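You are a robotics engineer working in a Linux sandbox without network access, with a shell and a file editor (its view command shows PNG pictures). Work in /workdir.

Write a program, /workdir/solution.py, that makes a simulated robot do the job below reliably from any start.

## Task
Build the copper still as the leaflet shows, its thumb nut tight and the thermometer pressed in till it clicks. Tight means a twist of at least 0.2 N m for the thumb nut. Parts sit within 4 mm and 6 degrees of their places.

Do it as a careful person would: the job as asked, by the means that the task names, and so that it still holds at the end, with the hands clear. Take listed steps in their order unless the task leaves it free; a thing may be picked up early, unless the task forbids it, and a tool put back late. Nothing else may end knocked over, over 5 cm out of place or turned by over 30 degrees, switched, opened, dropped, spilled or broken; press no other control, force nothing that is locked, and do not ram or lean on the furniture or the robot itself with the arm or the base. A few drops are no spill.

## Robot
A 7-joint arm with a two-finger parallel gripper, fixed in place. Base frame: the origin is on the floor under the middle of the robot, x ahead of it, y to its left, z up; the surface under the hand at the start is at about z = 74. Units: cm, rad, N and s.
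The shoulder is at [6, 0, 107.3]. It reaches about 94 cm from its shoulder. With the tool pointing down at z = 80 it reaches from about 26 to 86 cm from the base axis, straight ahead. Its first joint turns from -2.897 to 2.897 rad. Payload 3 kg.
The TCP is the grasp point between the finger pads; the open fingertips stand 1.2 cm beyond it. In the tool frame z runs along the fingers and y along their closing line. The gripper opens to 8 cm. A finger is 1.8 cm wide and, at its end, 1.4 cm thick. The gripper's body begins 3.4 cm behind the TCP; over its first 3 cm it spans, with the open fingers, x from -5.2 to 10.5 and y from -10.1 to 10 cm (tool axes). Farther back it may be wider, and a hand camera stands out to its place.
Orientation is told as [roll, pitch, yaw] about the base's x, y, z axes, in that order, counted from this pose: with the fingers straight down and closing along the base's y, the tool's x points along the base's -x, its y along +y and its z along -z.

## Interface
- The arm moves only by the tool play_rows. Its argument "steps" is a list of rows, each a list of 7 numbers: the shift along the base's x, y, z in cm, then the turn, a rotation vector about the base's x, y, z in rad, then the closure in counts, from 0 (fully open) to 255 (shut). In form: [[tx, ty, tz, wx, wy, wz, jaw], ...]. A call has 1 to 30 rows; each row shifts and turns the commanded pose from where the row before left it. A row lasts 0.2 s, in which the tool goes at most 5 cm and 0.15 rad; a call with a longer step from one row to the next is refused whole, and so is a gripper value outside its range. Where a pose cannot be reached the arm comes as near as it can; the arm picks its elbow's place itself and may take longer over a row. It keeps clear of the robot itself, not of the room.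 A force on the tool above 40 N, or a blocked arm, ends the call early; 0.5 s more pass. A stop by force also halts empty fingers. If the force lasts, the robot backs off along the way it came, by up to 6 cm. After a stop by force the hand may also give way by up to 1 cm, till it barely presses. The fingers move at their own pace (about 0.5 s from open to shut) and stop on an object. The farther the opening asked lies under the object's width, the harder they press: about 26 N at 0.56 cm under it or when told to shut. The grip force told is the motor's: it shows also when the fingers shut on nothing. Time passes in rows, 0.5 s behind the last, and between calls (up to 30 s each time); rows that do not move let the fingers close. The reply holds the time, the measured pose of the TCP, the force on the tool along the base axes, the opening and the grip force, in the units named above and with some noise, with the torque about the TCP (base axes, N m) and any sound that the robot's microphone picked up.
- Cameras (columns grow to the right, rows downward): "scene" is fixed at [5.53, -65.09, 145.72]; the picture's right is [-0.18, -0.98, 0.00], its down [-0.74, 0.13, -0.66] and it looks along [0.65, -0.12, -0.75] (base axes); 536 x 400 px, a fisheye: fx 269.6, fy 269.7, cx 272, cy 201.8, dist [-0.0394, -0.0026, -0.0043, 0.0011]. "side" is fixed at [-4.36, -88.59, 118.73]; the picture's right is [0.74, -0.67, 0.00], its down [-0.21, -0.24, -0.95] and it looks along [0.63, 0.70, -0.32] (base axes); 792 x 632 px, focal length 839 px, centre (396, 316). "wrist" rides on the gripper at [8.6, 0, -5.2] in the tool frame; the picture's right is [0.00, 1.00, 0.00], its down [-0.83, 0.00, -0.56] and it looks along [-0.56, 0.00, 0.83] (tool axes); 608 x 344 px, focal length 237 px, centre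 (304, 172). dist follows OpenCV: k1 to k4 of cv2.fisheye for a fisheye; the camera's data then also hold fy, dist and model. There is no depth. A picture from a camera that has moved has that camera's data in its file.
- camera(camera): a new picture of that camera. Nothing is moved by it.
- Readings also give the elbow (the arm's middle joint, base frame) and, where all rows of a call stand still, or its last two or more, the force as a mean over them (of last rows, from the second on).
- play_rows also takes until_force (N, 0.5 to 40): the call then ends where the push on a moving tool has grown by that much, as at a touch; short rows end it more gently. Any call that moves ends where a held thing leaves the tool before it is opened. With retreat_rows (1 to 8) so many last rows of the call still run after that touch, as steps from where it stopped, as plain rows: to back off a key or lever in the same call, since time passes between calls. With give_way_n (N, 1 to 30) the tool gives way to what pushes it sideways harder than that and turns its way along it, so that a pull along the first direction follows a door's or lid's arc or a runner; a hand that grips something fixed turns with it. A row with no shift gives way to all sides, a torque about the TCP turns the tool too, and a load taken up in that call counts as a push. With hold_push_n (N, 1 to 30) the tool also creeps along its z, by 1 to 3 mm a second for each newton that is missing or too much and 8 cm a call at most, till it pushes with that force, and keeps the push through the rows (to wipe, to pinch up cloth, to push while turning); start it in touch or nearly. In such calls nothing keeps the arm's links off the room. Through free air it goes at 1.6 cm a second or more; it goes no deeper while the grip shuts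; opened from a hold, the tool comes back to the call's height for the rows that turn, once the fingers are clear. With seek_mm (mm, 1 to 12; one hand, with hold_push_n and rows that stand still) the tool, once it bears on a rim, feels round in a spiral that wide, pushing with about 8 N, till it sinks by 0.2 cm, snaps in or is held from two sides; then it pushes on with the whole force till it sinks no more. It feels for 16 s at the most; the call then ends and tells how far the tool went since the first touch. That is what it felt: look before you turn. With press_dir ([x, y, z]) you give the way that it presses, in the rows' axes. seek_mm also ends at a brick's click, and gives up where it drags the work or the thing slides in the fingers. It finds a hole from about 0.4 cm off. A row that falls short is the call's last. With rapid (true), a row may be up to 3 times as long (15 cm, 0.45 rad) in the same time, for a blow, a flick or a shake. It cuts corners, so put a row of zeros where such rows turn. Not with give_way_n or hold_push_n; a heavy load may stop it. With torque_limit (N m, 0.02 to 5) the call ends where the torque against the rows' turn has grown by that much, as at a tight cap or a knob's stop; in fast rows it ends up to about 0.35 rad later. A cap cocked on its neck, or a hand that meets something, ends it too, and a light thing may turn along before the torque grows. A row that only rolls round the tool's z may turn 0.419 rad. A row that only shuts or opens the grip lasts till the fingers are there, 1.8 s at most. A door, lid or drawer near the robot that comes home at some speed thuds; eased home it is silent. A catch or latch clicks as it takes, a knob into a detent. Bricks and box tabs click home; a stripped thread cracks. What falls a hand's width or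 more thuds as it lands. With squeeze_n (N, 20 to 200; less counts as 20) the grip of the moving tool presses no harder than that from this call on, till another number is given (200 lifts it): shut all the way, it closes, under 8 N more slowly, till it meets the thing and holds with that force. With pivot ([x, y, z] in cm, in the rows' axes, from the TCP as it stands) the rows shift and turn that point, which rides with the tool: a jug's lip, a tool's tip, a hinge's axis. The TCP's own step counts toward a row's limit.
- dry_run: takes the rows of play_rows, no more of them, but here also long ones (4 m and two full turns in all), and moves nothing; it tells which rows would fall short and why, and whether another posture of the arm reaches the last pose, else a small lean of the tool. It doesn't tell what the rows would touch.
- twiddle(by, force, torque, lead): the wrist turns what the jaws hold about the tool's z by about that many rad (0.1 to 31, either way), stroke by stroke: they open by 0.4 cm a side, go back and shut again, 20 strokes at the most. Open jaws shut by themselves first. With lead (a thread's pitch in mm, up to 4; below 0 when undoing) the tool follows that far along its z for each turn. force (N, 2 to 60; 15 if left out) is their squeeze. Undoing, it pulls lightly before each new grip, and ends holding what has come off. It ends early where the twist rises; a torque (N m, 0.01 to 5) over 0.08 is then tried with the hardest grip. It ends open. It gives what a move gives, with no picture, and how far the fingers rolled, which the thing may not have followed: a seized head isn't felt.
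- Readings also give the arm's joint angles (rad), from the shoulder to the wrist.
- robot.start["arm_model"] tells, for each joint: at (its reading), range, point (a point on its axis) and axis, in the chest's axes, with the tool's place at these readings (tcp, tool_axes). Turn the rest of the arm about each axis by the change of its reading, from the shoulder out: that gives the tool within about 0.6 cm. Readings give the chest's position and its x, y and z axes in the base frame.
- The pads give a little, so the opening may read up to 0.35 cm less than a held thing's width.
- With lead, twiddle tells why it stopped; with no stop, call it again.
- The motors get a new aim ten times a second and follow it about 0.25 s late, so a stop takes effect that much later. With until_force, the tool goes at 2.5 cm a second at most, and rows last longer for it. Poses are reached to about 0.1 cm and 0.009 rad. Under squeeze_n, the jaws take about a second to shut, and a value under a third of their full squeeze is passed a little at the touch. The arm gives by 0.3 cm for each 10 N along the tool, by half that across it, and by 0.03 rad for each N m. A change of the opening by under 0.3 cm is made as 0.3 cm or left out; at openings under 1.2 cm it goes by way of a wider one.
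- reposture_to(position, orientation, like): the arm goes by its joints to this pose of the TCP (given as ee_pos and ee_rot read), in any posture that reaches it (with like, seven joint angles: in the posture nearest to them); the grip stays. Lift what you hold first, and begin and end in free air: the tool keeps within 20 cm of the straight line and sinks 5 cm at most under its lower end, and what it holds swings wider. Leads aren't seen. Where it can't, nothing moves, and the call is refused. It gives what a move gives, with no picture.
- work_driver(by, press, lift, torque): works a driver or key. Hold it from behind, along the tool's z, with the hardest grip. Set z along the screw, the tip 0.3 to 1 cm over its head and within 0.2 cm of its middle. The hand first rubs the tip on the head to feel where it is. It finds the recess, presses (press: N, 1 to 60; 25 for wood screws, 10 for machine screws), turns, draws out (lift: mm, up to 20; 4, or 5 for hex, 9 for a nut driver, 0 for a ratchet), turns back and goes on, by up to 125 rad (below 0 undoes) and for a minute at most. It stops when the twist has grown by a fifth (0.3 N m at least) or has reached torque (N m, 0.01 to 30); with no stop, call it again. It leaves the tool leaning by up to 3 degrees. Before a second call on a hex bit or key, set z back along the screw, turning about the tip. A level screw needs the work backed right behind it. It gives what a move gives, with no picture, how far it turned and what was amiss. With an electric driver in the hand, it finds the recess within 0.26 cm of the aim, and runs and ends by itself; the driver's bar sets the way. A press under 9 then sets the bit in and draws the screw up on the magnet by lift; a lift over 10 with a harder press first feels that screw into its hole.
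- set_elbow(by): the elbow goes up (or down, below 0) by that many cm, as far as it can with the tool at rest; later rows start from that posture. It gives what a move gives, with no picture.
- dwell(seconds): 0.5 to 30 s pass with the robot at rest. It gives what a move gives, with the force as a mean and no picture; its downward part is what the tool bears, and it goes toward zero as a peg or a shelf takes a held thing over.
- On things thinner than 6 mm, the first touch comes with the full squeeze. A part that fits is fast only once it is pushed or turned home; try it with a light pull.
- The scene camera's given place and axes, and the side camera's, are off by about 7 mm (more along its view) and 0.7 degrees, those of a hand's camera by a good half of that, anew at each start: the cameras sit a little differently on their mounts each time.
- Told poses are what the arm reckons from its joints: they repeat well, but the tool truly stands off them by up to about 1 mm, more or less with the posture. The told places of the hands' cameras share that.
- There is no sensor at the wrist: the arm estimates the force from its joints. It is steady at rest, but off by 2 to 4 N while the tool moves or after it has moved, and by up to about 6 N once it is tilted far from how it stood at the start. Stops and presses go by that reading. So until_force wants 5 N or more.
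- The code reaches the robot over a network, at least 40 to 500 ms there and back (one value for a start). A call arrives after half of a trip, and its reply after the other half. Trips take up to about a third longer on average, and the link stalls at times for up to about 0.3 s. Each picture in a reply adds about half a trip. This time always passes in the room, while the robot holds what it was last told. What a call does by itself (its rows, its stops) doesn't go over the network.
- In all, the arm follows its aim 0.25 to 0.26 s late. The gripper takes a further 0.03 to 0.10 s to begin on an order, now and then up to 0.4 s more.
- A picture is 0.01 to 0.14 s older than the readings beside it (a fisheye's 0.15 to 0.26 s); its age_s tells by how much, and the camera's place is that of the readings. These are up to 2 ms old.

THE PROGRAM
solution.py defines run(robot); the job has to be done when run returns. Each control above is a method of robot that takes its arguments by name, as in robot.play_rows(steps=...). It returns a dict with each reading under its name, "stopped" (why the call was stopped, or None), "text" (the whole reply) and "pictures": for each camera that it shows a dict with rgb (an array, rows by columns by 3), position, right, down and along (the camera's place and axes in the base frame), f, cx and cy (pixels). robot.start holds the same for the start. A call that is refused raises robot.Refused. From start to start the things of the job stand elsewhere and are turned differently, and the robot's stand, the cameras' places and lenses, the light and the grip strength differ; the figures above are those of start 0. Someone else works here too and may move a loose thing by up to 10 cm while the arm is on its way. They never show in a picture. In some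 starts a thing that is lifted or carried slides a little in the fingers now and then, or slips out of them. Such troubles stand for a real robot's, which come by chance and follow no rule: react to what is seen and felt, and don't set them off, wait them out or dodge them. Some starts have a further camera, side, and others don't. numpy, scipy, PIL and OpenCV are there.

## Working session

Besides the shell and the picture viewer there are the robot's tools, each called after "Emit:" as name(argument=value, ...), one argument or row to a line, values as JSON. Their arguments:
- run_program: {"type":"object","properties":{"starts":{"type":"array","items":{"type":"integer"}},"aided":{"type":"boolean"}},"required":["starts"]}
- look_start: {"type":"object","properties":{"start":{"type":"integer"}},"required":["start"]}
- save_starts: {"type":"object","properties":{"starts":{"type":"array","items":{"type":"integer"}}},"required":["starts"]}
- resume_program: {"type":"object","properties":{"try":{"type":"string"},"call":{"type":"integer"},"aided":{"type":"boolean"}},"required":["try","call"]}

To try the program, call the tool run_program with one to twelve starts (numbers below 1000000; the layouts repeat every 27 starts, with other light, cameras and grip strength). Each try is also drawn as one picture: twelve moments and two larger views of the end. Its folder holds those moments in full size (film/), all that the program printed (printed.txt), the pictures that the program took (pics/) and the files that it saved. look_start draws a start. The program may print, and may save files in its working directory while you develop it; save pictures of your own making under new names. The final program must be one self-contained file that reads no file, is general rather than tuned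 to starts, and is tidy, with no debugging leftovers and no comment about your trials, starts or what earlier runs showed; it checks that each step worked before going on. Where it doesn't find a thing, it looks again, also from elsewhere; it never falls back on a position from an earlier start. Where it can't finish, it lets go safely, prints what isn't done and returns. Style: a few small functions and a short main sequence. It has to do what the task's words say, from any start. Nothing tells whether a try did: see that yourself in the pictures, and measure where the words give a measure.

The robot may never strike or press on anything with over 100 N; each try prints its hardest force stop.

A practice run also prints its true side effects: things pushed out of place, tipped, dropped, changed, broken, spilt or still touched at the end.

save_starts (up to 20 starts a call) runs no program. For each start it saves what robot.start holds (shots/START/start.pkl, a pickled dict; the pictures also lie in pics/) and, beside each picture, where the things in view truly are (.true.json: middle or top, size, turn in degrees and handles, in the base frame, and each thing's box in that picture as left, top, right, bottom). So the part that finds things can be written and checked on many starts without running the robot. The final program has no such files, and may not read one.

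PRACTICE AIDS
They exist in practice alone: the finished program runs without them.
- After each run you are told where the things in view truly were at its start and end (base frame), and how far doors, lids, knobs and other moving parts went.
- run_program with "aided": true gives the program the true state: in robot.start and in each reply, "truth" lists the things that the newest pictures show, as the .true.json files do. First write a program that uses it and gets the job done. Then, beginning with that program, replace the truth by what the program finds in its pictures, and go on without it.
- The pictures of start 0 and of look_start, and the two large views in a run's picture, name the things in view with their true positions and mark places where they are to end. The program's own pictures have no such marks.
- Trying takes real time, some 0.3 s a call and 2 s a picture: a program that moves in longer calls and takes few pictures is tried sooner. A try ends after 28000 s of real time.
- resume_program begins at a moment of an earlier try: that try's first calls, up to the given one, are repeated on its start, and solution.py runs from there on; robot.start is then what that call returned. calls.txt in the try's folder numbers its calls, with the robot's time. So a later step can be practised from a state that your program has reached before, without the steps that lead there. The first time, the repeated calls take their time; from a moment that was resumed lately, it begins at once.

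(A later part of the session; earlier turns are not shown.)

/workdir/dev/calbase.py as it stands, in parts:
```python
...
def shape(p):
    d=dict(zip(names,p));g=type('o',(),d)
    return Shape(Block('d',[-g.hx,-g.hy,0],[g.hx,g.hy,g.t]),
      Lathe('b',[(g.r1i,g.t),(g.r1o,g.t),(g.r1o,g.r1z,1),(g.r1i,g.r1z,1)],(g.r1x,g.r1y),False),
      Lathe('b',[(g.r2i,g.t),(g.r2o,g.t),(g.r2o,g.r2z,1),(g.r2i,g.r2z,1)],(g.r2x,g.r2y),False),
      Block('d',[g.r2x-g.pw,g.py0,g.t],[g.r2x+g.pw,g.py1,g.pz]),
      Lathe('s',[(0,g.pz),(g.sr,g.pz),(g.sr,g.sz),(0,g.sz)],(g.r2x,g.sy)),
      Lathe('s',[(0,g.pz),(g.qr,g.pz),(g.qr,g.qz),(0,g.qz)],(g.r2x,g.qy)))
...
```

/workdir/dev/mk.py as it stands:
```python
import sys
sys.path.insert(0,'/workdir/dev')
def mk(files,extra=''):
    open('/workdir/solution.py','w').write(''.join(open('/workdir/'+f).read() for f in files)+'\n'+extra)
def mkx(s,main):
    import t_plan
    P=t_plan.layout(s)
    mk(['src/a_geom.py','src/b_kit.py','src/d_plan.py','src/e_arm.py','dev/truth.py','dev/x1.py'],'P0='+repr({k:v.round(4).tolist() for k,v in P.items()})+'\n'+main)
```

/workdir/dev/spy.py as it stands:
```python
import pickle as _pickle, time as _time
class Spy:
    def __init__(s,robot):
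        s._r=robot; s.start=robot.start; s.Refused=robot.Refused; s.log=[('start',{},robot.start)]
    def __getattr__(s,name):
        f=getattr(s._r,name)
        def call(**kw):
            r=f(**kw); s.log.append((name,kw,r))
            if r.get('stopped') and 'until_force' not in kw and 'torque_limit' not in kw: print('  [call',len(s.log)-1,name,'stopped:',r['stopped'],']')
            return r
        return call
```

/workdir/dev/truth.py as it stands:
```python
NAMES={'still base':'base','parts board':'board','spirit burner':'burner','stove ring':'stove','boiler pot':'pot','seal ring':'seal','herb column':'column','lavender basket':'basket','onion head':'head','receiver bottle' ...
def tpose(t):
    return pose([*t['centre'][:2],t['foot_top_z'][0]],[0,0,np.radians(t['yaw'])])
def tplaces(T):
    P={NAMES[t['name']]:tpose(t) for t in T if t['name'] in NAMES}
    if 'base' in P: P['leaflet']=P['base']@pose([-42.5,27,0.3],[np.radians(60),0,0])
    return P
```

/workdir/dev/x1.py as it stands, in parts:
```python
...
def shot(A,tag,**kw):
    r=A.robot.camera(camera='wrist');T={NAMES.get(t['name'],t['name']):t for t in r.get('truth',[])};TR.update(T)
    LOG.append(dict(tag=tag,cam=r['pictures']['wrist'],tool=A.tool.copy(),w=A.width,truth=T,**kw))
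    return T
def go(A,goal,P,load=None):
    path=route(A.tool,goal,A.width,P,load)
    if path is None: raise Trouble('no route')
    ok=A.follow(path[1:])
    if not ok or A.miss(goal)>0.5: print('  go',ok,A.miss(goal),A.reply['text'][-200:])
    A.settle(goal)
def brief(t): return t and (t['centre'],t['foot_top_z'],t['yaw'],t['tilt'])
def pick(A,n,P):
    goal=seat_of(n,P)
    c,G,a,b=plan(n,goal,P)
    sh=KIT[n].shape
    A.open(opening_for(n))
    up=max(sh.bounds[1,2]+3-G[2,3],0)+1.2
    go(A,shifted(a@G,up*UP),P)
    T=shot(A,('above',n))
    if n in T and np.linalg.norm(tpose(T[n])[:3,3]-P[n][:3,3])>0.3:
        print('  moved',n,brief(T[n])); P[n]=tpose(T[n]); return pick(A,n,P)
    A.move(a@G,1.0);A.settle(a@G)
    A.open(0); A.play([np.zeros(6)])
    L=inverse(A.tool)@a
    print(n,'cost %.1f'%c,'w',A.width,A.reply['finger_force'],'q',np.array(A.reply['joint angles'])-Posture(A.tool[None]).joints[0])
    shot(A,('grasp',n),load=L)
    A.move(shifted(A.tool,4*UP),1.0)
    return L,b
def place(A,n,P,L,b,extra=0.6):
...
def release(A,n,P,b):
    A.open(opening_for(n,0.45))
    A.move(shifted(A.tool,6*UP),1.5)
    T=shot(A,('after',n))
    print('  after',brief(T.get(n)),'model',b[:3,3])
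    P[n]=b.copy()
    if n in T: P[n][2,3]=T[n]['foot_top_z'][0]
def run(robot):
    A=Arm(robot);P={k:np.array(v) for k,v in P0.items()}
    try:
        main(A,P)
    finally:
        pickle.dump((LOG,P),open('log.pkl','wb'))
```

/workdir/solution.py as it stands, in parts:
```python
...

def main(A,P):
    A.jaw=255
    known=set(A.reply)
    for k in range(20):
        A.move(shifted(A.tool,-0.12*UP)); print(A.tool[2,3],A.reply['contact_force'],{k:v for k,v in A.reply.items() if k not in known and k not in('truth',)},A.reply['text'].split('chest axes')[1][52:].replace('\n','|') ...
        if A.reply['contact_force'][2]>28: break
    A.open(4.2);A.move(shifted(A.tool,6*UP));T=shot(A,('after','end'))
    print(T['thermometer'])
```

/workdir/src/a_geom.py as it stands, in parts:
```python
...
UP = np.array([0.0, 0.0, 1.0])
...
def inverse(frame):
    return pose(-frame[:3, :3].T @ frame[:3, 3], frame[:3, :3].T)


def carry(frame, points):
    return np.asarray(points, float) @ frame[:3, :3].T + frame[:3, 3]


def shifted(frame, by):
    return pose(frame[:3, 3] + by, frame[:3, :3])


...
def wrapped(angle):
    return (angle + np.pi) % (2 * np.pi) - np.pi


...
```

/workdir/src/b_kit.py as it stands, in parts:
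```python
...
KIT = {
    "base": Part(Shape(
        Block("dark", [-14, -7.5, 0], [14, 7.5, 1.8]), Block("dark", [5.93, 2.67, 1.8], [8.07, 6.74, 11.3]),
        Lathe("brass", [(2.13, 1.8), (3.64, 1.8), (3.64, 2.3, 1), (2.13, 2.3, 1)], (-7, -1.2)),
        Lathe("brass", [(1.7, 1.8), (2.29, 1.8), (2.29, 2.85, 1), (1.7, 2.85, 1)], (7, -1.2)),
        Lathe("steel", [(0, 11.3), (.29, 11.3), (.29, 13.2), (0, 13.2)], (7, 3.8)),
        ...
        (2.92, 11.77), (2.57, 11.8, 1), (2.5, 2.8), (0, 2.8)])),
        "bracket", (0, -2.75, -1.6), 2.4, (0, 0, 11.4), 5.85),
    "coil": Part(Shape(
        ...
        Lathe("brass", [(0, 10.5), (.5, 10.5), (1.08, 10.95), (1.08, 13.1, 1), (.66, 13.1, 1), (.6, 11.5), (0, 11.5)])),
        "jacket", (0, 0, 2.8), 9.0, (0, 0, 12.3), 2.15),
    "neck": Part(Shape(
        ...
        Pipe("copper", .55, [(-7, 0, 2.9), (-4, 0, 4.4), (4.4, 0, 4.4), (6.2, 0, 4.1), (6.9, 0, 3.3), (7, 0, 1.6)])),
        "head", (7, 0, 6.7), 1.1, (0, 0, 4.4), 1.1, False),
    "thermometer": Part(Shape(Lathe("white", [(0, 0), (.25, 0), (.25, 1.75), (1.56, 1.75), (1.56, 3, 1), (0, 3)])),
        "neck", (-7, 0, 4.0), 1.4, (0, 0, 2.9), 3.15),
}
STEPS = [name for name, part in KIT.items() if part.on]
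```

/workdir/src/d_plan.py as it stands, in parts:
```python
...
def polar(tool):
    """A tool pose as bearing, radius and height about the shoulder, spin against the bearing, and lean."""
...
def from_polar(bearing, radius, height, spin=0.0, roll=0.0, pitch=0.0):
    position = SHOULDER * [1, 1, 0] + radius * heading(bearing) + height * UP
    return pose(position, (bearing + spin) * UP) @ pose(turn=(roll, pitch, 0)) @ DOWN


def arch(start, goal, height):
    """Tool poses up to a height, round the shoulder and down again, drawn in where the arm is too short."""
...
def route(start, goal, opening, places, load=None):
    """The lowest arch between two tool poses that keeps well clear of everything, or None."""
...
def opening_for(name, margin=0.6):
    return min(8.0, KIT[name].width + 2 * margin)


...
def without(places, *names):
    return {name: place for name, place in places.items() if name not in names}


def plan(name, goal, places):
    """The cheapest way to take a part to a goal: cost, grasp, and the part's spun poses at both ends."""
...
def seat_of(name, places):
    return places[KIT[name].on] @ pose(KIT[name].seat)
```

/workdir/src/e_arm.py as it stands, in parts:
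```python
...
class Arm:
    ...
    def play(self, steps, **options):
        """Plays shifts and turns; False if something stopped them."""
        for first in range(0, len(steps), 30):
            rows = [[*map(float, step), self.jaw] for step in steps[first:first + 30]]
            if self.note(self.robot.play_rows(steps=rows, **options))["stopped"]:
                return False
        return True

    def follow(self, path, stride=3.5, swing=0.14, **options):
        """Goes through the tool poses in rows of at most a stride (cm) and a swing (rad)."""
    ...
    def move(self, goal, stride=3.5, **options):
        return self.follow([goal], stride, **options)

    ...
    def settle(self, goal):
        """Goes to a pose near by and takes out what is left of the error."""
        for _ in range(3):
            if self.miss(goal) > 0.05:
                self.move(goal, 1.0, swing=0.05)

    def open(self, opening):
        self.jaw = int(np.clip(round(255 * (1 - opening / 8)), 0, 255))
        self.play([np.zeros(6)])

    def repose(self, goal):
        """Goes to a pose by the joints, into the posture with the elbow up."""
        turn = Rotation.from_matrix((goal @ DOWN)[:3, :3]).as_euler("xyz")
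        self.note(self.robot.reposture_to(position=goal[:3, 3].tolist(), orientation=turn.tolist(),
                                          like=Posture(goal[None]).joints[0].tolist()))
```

Emit:
resume_program(
  try="011_start13",
  call=380,
  aided=true,
)

```text
start 13: the program ran to its end; ended at 624 s after 23 calls; force stops 0; side effects: none; picture: runs/012_start13/film.png
truly, at the start (base frame, cm): spirit burner middle [59.7, 23.3, 75.7], turned 130.0 degrees; stove ring middle [71.8, 7.2, 76.5], turned -75.0 degrees; boiler pot middle [63.0, 33.5, 77.7], turned -85.0 degrees; seal ring middle [35.8, 28.6, 74.7], turned 8.0 degrees; herb column middle [35.2, 19.4, 77.0], turned -169.0 degrees; lavender basket middle [50.5, 49.6, 77.1], turned -60.0 degrees; onion head middle [66.1, 47.0, 77.9], turned 121.0 degrees; receiver bottle middle [39.2, -13.6, 77.9], turned 107.0 degrees; cooler bracket middle [56.4, -30.3, 76.4], turned -98.0 degrees; cooler jacket middle [43.1, -34.7, 79.9], turned 176.0 degrees; cooling coil middle [42.4, -22.3, 80.6], turned -65.0 degrees; swan neck middle [79.9, -10.4, 76.7], turned 52.0 degrees; thumb nut middle [69.1, -41.7, 74.8], turned 166.0 degrees; thermometer middle [55.2, -22.0, 77.7], turned -98.0 degrees; still base middle [51.5, 5.0, 80.6], turned -90.0 degrees; parts board middle [59.7, -24.2, 75.7], turned -98.0 degrees
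truly, at the end (base frame, cm): spirit burner middle [50.4, 11.9, 77.5], turned 46.0 degrees; stove ring middle [50.4, 12.0, 78.3], turned -49.0 degrees; boiler pot middle [50.4, 11.9, 83.9], turned -101.0 degrees; seal ring middle [50.3, 11.9, 87.6], turned -24.0 degrees; herb column middle [50.3, 12.0, 90.1], turned -152.0 degrees; onion head middle [50.3, 12.0, 95.8], turned 97.0 degrees; receiver bottle middle [50.2, -1.9, 79.7], turned -99.0 degrees; cooler bracket middle [53.1, -2.0, 85.7], turned -91.0 degrees; cooler jacket middle [50.3, -2.0, 89.8], turned -98.0 degrees; cooling coil middle [50.3, -2.1, 93.2], turned -36.0 degrees; swan neck middle [72.3, 1.7, 75.0], turned 81.0 degrees; thumb nut middle [55.3, -2.0, 86.9], turned 140.0 degrees; thermometer middle [55.2, -22.0, 77.7], turned -98.0 degrees; parts board middle [59.7, -24.2, 75.7], turned -98.0 degrees
100.82 [0.1, 0.3, 1.5] {} ]|stops so far: 1, the hardest at 45 N
100.65 [0.8, 1.0, 2.2] {} ]|stops so far: 1, the hardest at 45 N
100.58 [1.4, 1.7, 2.2] {} ]|stops so far: 1, the hardest at 45 N
100.41 [1.2, 1.2, 3.0] {} ]|stops so far: 1, the hardest at 45 N
100.34 [-0.2, 0.7, 2.0] {} ]|stops so far: 1, the hardest at 45 N
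100.16 [-0.1, 0.5, 2.1] {} ]|stops so far: 1, the hardest at 45 N
100.1 [0.2, 0.5, 2.7] {} ]|stops so far: 1, the hardest at 45 N
99.95 [-0.9, -0.6, 2.0] {} ]|stops so far: 1, the hardest at 45 N
99.82 [-0.8, 0.9, 1.2] {} ]|stops so far: 1, the hardest at 45 N
99.72 [0.1, 0.6, 0.9] {} ]|stops so far: 1, the hardest at 45 N
99.57 [0.2, 1.5, 2.2] {} ]|stops so far: 1, the hardest at 45 N
99.47 [0.2, 2.7, 2.1] {} ]|stops so far: 1, the hardest at 45 N
99.39 [-0.1, 1.2, 2.4] {} ]|stops so far: 1, the hardest at 45 N
99.22 [-0.3, 0.3, 2.0] {} ]|stops so far: 1, the hardest at 45 N
99.13 [-0.5, -0.4, 1.9] {} ]|stops so far: 1, the hardest at 45 N
98.95 [-0.5, -0.2, 2.5] {} ]|stops so far: 1, the hardest at 45 N
98.85 [-1.3, 1.0, 2.0] {} ]|stops so far: 1, the hardest at 45 N
98.77 [-0.1, 1.9, 1.3] {} ]|stops so far: 1, the hardest at 45 N
98.6 [-1.0, 0.3, 2.5] {} ]|stops so far: 1, the hardest at 45 N
98.52 [-1.3, 0.5, 1.6] {} ]|stops so far: 1, the hardest at 45 N
{'name': 'thermometer', 'centre': [55.2, -22.0, 77.7], 'size': [3.2, 3.2, 3.0], 'yaw': -98.0, 'tilt': 0, 'foot_top_z': [76.2, 79.2]}
```

```bash
cd /workdir; sed -n '335,382p' runs/012_start13/calls.txt | tr '\n' ';'; echo; sed -n '335,382p' runs/011_start13/calls.txt | tr '\n' ';'
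```

```text
335 549.9 s camera;336 551.4 s play_rows;337 555.0 s play_rows;338 555.9 s play_rows;339 556.8 s play_rows;340 557.7 s play_rows;341 557.8 s camera;342 559.8 s play_rows;343 560.7 s play_rows;344 561.5 s play_rows;345 562.4 s play_rows;346 563.5 s play_rows;347 564.4 s play_rows;348 564.5 s camera;349 566.3 s play_rows;350 569.2 s play_rows;351 570.7 s play_rows;352 571.6 s play_rows;353 572.4 s play_rows;354 573.3 s play_rows;355 573.4 s camera;356 575.0 s play_rows;357 579.6 s play_rows;358 580.7 s play_rows;359 582.3 s play_rows;360 582.5 s camera;361 583.8 s play_rows;362 587.4 s play_rows;363 588.4 s play_rows;364 589.2 s play_rows;365 590.1 s play_rows;366 590.3 s camera;367 592.0 s play_rows;368 593.0 s play_rows;369 593.9 s play_rows;370 594.7 s play_rows;371 595.8 s play_rows;372 596.6 s play_rows;373 596.8 s camera;374 598.5 s play_rows;375 599.6 s play_rows;376 600.4 s play_rows;377 601.3 s play_rows;378 602.1 s play_rows;379 602.3 s camera;380 604.0 s play_rows;381 604.9 s play_rows;382 605.8 s play_rows;
335 549.9 s camera;336 551.4 s play_rows;337 555.0 s play_rows;338 555.9 s play_rows;339 556.8 s play_rows;340 557.7 s play_rows;341 557.8 s camera;342 559.8 s play_rows;343 560.7 s play_rows;344 561.5 s play_rows;345 562.4 s play_rows;346 563.5 s play_rows;347 564.4 s play_rows;348 564.5 s camera;349 566.3 s play_rows;350 573.1 s play_rows;351 574.7 s play_rows;352 575.6 s play_rows;353 576.4 s play_rows;354 577.3 s play_rows;355 577.5 s camera;356 579.0 s play_rows;357 582.5 s play_rows;358 583.5 s play_rows;359 585.1 s play_rows;360 585.3 s camera;361 586.6 s play_rows;362 592.0 s play_rows;363 592.8 s play_rows;364 593.7 s play_rows;365 594.6 s play_rows;366 594.7 s camera;367 596.5 s play_rows;368 597.4 s play_rows;369 598.2 s play_rows;370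 599.1 s play_rows;371 600.6 s play_rows;372 601.5 s play_rows;373 601.7 s camera;374 603.4 s play_rows;375 608.8 s play_rows;376 609.7 s play_rows;377 610.5 s play_rows;378 611.4 s play_rows;379 611.5 s camera;380 613.6 s play_rows;381 614.4 s play_rows;382 615.3 s play_rows;
```

View /workdir/runs/012_start13/film.png

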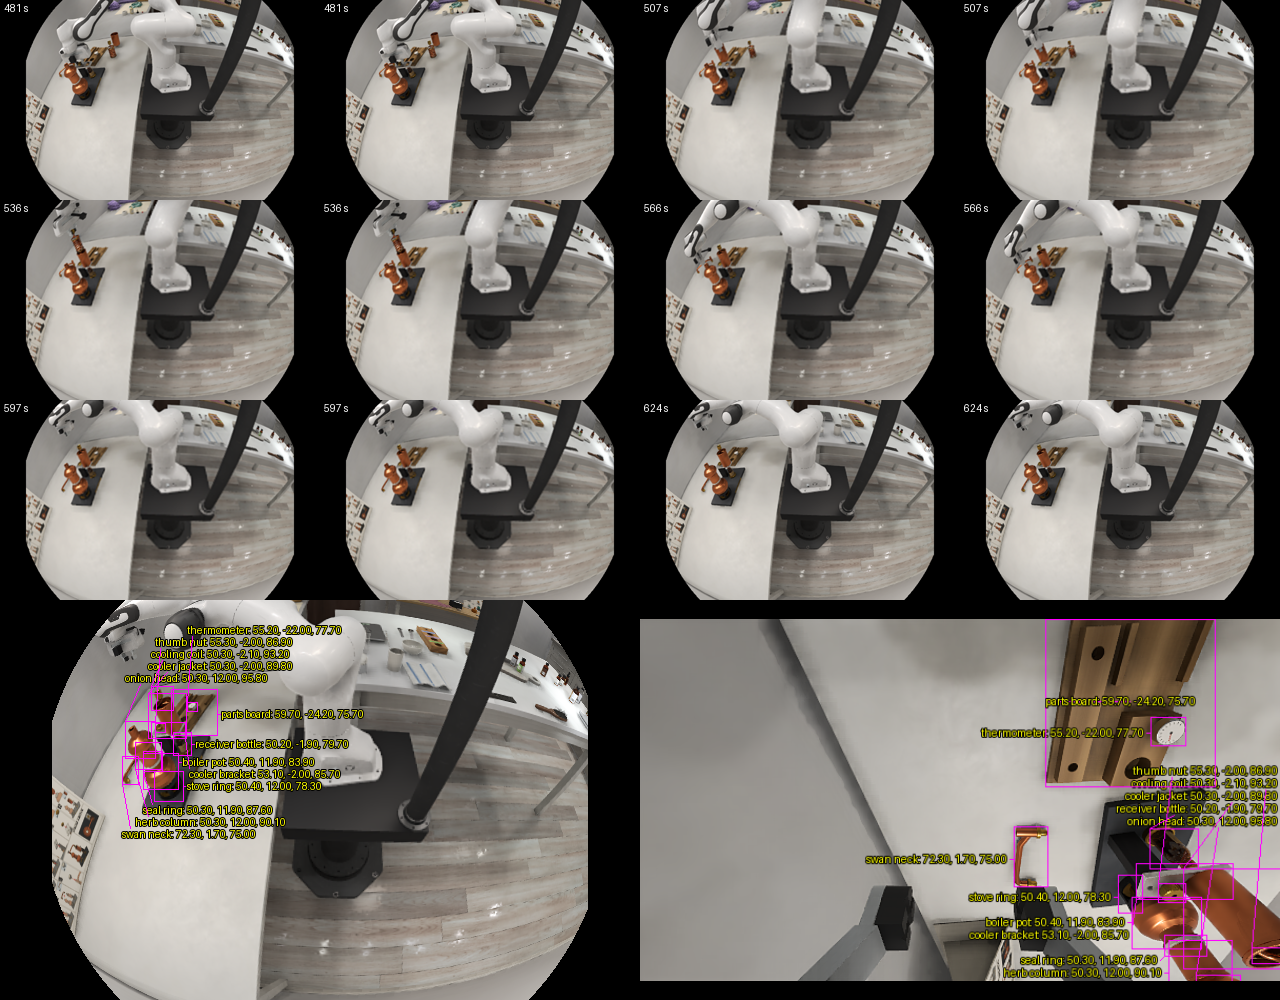

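```bash
cd /workdir; python - <<'EOF'
import sys; sys.path.insert(0,'dev')
s=open('dev/x1.py').read()
s=s.replace("A=Arm(robot);P=","robot=Spy(robot);A=Arm(robot);P=")
open('dev/x1.py','w').write(s)
s=open('dev/mk.py').read()
s=s.replace("'dev/truth.py',","'dev/truth.py','dev/spy.py',")
open('dev/mk.py','w').write(s)
s=open('src/b_kit.py').read()
for a,b in [('(0, -2.75, -1.6), 2.4','(0, -2.75, -1.4), 2.2'),('"jacket", (0, 0, 2.8), 9.0','"jacket", (0, 0, 2.7), 9.1'),('"head", (7, 0, 6.7), 1.1','"head", (7, 0, 6.5), 1.3'),('"neck", (-7, 0, 4.0), 1.4','"neck", (-7, 0, 4.7), 0.7')]:
    assert a in s,a; s=s.replace(a,b)
open('src/b_kit.py','w').write(s)
from mk import *
mkx(13,'''
def main(A,P):
    A.jaw=int(255*(1-3.6/8))
    for n in STEPS[:12]: P[n]=seat_of(n,P)
    known=set(A.reply)
    for n in STEPS[12:]:
        L,b=pick(A,n,P)
        place(A,n,P,L,b,1.5)
        if n=='thermometer':
            for k in range(20):
                A.move(shifted(A.tool,-0.1*UP)); print(round((A.tool@L)[2,3],2),A.reply['contact_force'],{k:v for k,v in A.reply.items() if k not in known and k not in('truth',)},A.reply['text'].split('chest axes')[1][54:].replace('\\\\n','|'))
                if A.reply['contact_force'][2]>28: break
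        release(A,n,P,b)
    A.move(shifted(A.tool,6*UP));shot(A,('after','end'))
''')
EOF
```

```text
(no output)
```

Emit:
resume_program(
  try="011_start13",
  call=335,
  aided=true,
)

```text
start 13: the program ran to its end; ended at 637 s after 71 calls; force stops 0; side effects: none; picture: runs/013_start13/film.png
truly, at the start (base frame, cm): spirit burner middle [59.7, 23.3, 75.7], turned 130.0 degrees; stove ring middle [71.8, 7.2, 76.5], turned -75.0 degrees; boiler pot middle [63.0, 33.5, 77.7], turned -85.0 degrees; seal ring middle [35.8, 28.6, 74.7], turned 8.0 degrees; herb column middle [35.2, 19.4, 77.0], turned -169.0 degrees; lavender basket middle [50.5, 49.6, 77.1], turned -60.0 degrees; onion head middle [66.1, 47.0, 77.9], turned 121.0 degrees; receiver bottle middle [39.2, -13.6, 77.9], turned 107.0 degrees; cooler bracket middle [56.4, -30.3, 76.4], turned -98.0 degrees; cooler jacket middle [43.1, -34.7, 79.9], turned 176.0 degrees; cooling coil middle [42.4, -22.3, 80.6], turned -65.0 degrees; swan neck middle [79.9, -10.4, 76.7], turned 52.0 degrees; thumb nut middle [69.1, -41.7, 74.8], turned 166.0 degrees; thermometer middle [55.2, -22.0, 77.7], turned -98.0 degrees; still base middle [51.5, 5.0, 80.6], turned -90.0 degrees; parts board middle [59.7, -24.2, 75.7], turned -98.0 degrees
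truly, at the end (base frame, cm): spirit burner middle [50.4, 11.9, 77.5], turned 46.0 degrees; stove ring middle [50.4, 12.0, 78.3], turned -49.0 degrees; boiler pot middle [50.4, 11.9, 83.9], turned -101.0 degrees; seal ring middle [50.3, 11.9, 87.6], turned -24.0 degrees; herb column middle [50.3, 12.0, 90.1], turned -152.0 degrees; onion head middle [50.3, 12.0, 95.8], turned 97.0 degrees; receiver bottle middle [50.2, -1.9, 79.7], turned -99.0 degrees; cooler bracket middle [53.1, -2.0, 85.7], turned -91.0 degrees; cooler jacket middle [50.3, -2.0, 89.8], turned -98.0 degrees; cooling coil middle [50.3, -2.1, 93.2], turned -37.0 degrees; swan neck middle [50.3, 5.0, 101.1], turned -90.0 degrees; thumb nut middle [55.3, -2.0, 86.9], turned 140.0 degrees; thermometer middle [50.4, 12.0, 104.1], turned -44.0 degrees; still base middle [51.5, 5.0, 80.6], turned -90.0 degrees
": [2.443, -3.491]} stops so far: 1, the hardest at 45 N
103.22 [0.4, 1.5, 6.6] {"joints allow a turn about the tool's z of": [2.443, -3.491]}  1.0]]
stops so far: 1, the hardest at 45 N
103.16 [-0.1, 1.3, 8.8] {"joints allow a turn about the tool's z of": [2.443, -3.491]}  1.0]]
stops so far: 1, the hardest at 45 N
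103.16 [0.9, 1.6, 8.3] {"joints allow a turn about the tool's z of": [2.443, -3.491]}  1.0]]
stops so far: 1, the hardest at 45 N
103.12 [-1.6, 1.3, 10.5] {"joints allow a turn about the tool's z of": [2.443, -3.491]}  1.0]]
stops so far: 1, the hardest at 45 N
103.08 [-0.3, 0.7, 11.6] {"joints allow a turn about the tool's z of": [2.443, -3.491]} 0.0001, 1.0]]
stops so far: 1, the hardest at 45 N
103.04 [-0.9, 0.4, 12.9] {"joints allow a turn about the tool's z of": [2.443, -3.491]} 0.0001, 1.0]]
stops so far: 1, the hardest at 45 N
103.04 [-0.8, 0.7, 12.5] {"joints allow a turn about the tool's z of": [2.443, -3.491]} 0.0001, 1.0]]
stops so far: 1, the hardest at 45 N
103.0 [-1.7, 0.4, 15.7] {"joints allow a turn about the tool's z of": [2.443, -3.491]} 0.0001, 1.0]]
stops so far: 1, the hardest at 45 N
102.97 [-1.8, 0.1, 16.6] {"joints allow a turn about the tool's z of": [2.443, -3.491]} 0.0001, 1.0]]
stops so far: 1, the hardest at 45 N
102.97 [-1.9, -0.1, 17.3] {"joints allow a turn about the tool's z of": [2.443, -3.491]} 0.0001, 1.0]]
stops so far: 1, the hardest at 45 N
102.6 [0.5, -0.3, 12.2] {"joints allow a turn about the tool's z of": [2.443, -3.491], 'heard': 'snap'} 0.0001, 1.0]]
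heard: snap
stops so far: 1, the hardest at 45 N
102.59 [0.3, -0.5, 14.6] {"joints allow a turn about the tool's z of": [2.443, -3.491]} 0.0001, 1.0]]
stops so far: 1, the hardest at 45 N
102.59 [0.1, -0.5, 16.5] {"joints allow a turn about the tool's z of": [2.443, -3.491]} 0.0001, 1.0]]
stops so far: 1, the hardest at 45 N
102.59 [-0.3, -0.6, 18.7] {"joints allow a turn about the tool's z of": [2.443, -3.491]} 0.0001, 1.0]]
stops so far: 1, the hardest at 45 N
102.59 [-0.8, -0.8, 20.5] {"joints allow a turn about the tool's z of": [2.443, -3.491]} 0.0001, 1.0]]
stops so far: 1, the hardest at 45 N
102.59 [-1.1, -1.0, 22.8] {"joints allow a turn about the tool's z of": [2.443, -3.491]} 0.0001, 1.0]]
stops so far: 1, the hardest at 45 N
102.58 [-1.9, 1.0, 24.7] {"joints allow a turn about the tool's z of": [2.443, -3.491]} 0.0001, 1.0]]
stops so far: 1, the hardest at 45 N
  after ([50.4, 12.0, 104.1], [102.6, 105.6], -44.0, 0) model [ 50.3  12.  103.1]
```

```bash
cd /workdir; python - <<'EOF'
s=open('src/b_kit.py').read()
s=s.replace('"neck", (-7, 0, 4.7), 0.7','"neck", (-7, 0, 4.2), 1.2')
open('src/b_kit.py','w').write(s)
EOF
cat > dev/x2.py <<'EOF'
def survey(A):
    b,r=polar(A.tool)[:2]
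    A.move(shifted(A.tool,(113-A.tool[2,3])*UP))
    A.repose(from_polar(b,40,112,0,0,0.15))
    T=shot(A,('first',''))
    for d in (-0.6,-1.2,0.6):
        if 'base' in TR: break
        A.follow(arch(A.tool,from_polar(b+d,40,112,0,0,0.15),112)); shot(A,('first',''))
    n=wrapped(np.radians(TR['base']['yaw']+90))
    for r,pitch,ds in ((34,0.2,(0.66,0,-0.66)),(58,0.1,(-0.55,0,0.55))):
        for d in ds:
            A.follow(arch(A.tool,from_polar(n+d,r,110,0,0,pitch),110)); shot(A,('survey',''))
    c=np.array(TR['base']['centre']); az=np.arctan2(c[1],c[0]-6); r=np.hypot(c[1],c[0]-6)
    for v in [(r,93,-1.5),(r,93,-0.1),(r,93,1.3),(r,93,2.8),(r-10,93,0,0,-0.3),(r+8,95,0,0,0.45)]:
        A.follow(arch(A.tool,from_polar(az,*v),93)); A.play([np.zeros(6)]); shot(A,('cal',''))
def tidy(A):
    q=A.reply['joint angles']
    if abs(q[2])>0.8:
        print('  repose',q); A.move(shifted(A.tool,max(113-A.tool[2,3],0)*UP)); A.repose(A.tool)
def roll(A,by,step,**kw):
    n=int(np.ceil(abs(by)/step)); z=A.tool[:3,2]
    return A.play([np.r_[0,0,0,z*by/n]]*n,**kw)
def whereis(A,n):
    r=A.robot.camera(camera='scene');T={NAMES.get(t['name'],t['name']):t for t in r.get('truth',[])}
    T.update(shot(A,('lost',n)))
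    return brief(T.get(n))
def main(A,P):
    survey(A)
    P.clear();P.update(tplaces(TR.values()))
    for n in STEPS:
        if n=='nut': P[n]=P[n]; continue
        tidy(A)
        for k in range(3):
            goal=seat_of(n,P)
            c,G,a,b=plan(n,goal,P)
            if G is None: print(n,'no plan'); return
            A.open(opening_for(n))
            go(A,shifted(a@G,(max(KIT[n].shape.bounds[1,2]+3-G[2,3],0)+1.2)*UP),P)
            T=shot(A,('above',n))
            moved=[m for m in T if m in P and m in STEPS and np.linalg.norm(tpose(T[m])[:3,3]-P[m][:3,3])>0.6]
            for m in moved: print('  at',n,'moved',m,P[m][:3,3],brief(T[m])); P[m]=tpose(T[m])
            if n not in T: print('  not seen',n,whereis(A,n))
            if n not in moved: break
        ok=A.move(a@G,1.0);A.settle(a@G)
        A.open(0); A.play([np.zeros(6)])
        L=inverse(A.tool)@a; w=A.width
        T=shot(A,('grasp',n),load=L)
        if abs(w-KIT[n].width)>0.4: print(n,'width',w,ok,brief(T.get(n)),P[n][:3,3]); return
        z0=A.tool[:3,3].copy()
        ok=A.move(shifted(A.tool,4*UP),1.0)
        seat=b@inverse(L);d=KIT[n].depth;hover=shifted(seat,(d+1.5)*UP)
        if ok:
            path=route(A.tool,hover,A.width,without(P,n),(n,L))
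            if path is None: print(n,'no route'); return
            ok=A.follow(path[1:])
        if not ok or A.width<w-0.3:
            print(n,'CARRY',A.reply['stopped'],A.reply.get('heard'),'w',w,A.width,'from',z0,'at',A.tool[:3,3],'to',hover[:3,3]); A.play([np.zeros(6)]*8); print('   ',A.reply.get('heard'),whereis(A,n)); return
        A.settle(hover)
        T=shot(A,('hover',n),load=L)
        e=np.array(T[n]['centre'])-carry(A.tool@L,KIT[n].shape.middle)
        if np.abs(e).max()>0.22 or T[n]['tilt']>2: print(n,'SLID',e@A.tool[:3,:3],T[n]['tilt'],w,A.width,'lean',np.degrees(np.arccos(-G[2,2])).round())
        if T[n]['tilt']>6: return
        if np.abs(e).max()>0.15: seat=shifted(seat,-e); A.settle(shifted(seat,(d+1.5)*UP))
        ok=A.move(shifted(seat,0.8*UP),0.5,until_force=7) and A.move(shifted(seat,-0.4*UP),0.12,until_force=6)
        dz=A.tool[2,3]-seat[2,3]
        if abs(dz)>0.2: print(n,'dz %.2f'%dz,A.reply['stopped'][:30])
        if dz>0.8 and n!='thermometer': return
        A.open(opening_for(n,0.45)); A.move(shifted(A.tool,6*UP),1.5)
        T=shot(A,('after',n)); P[n]=b.copy()
        if n in T and np.abs(tpose(T[n])[:3,3]-b[:3,3]).max()>0.25: print(n,'after',tpose(T[n])[:3,3]-b[:3,3],T[n]['tilt'])
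        if n=='bracket': print('to bracket ok'); return
EOF
python - <<'EOF'
import sys; sys.path.insert(0,'dev')
from mk import *
mk(['src/a_geom.py','src/b_kit.py','src/d_plan.py','src/e_arm.py','dev/truth.py','dev/spy.py','dev/x1.py','dev/x2.py'],'P0={}\n')
EOF
```

```text
(no output)
```

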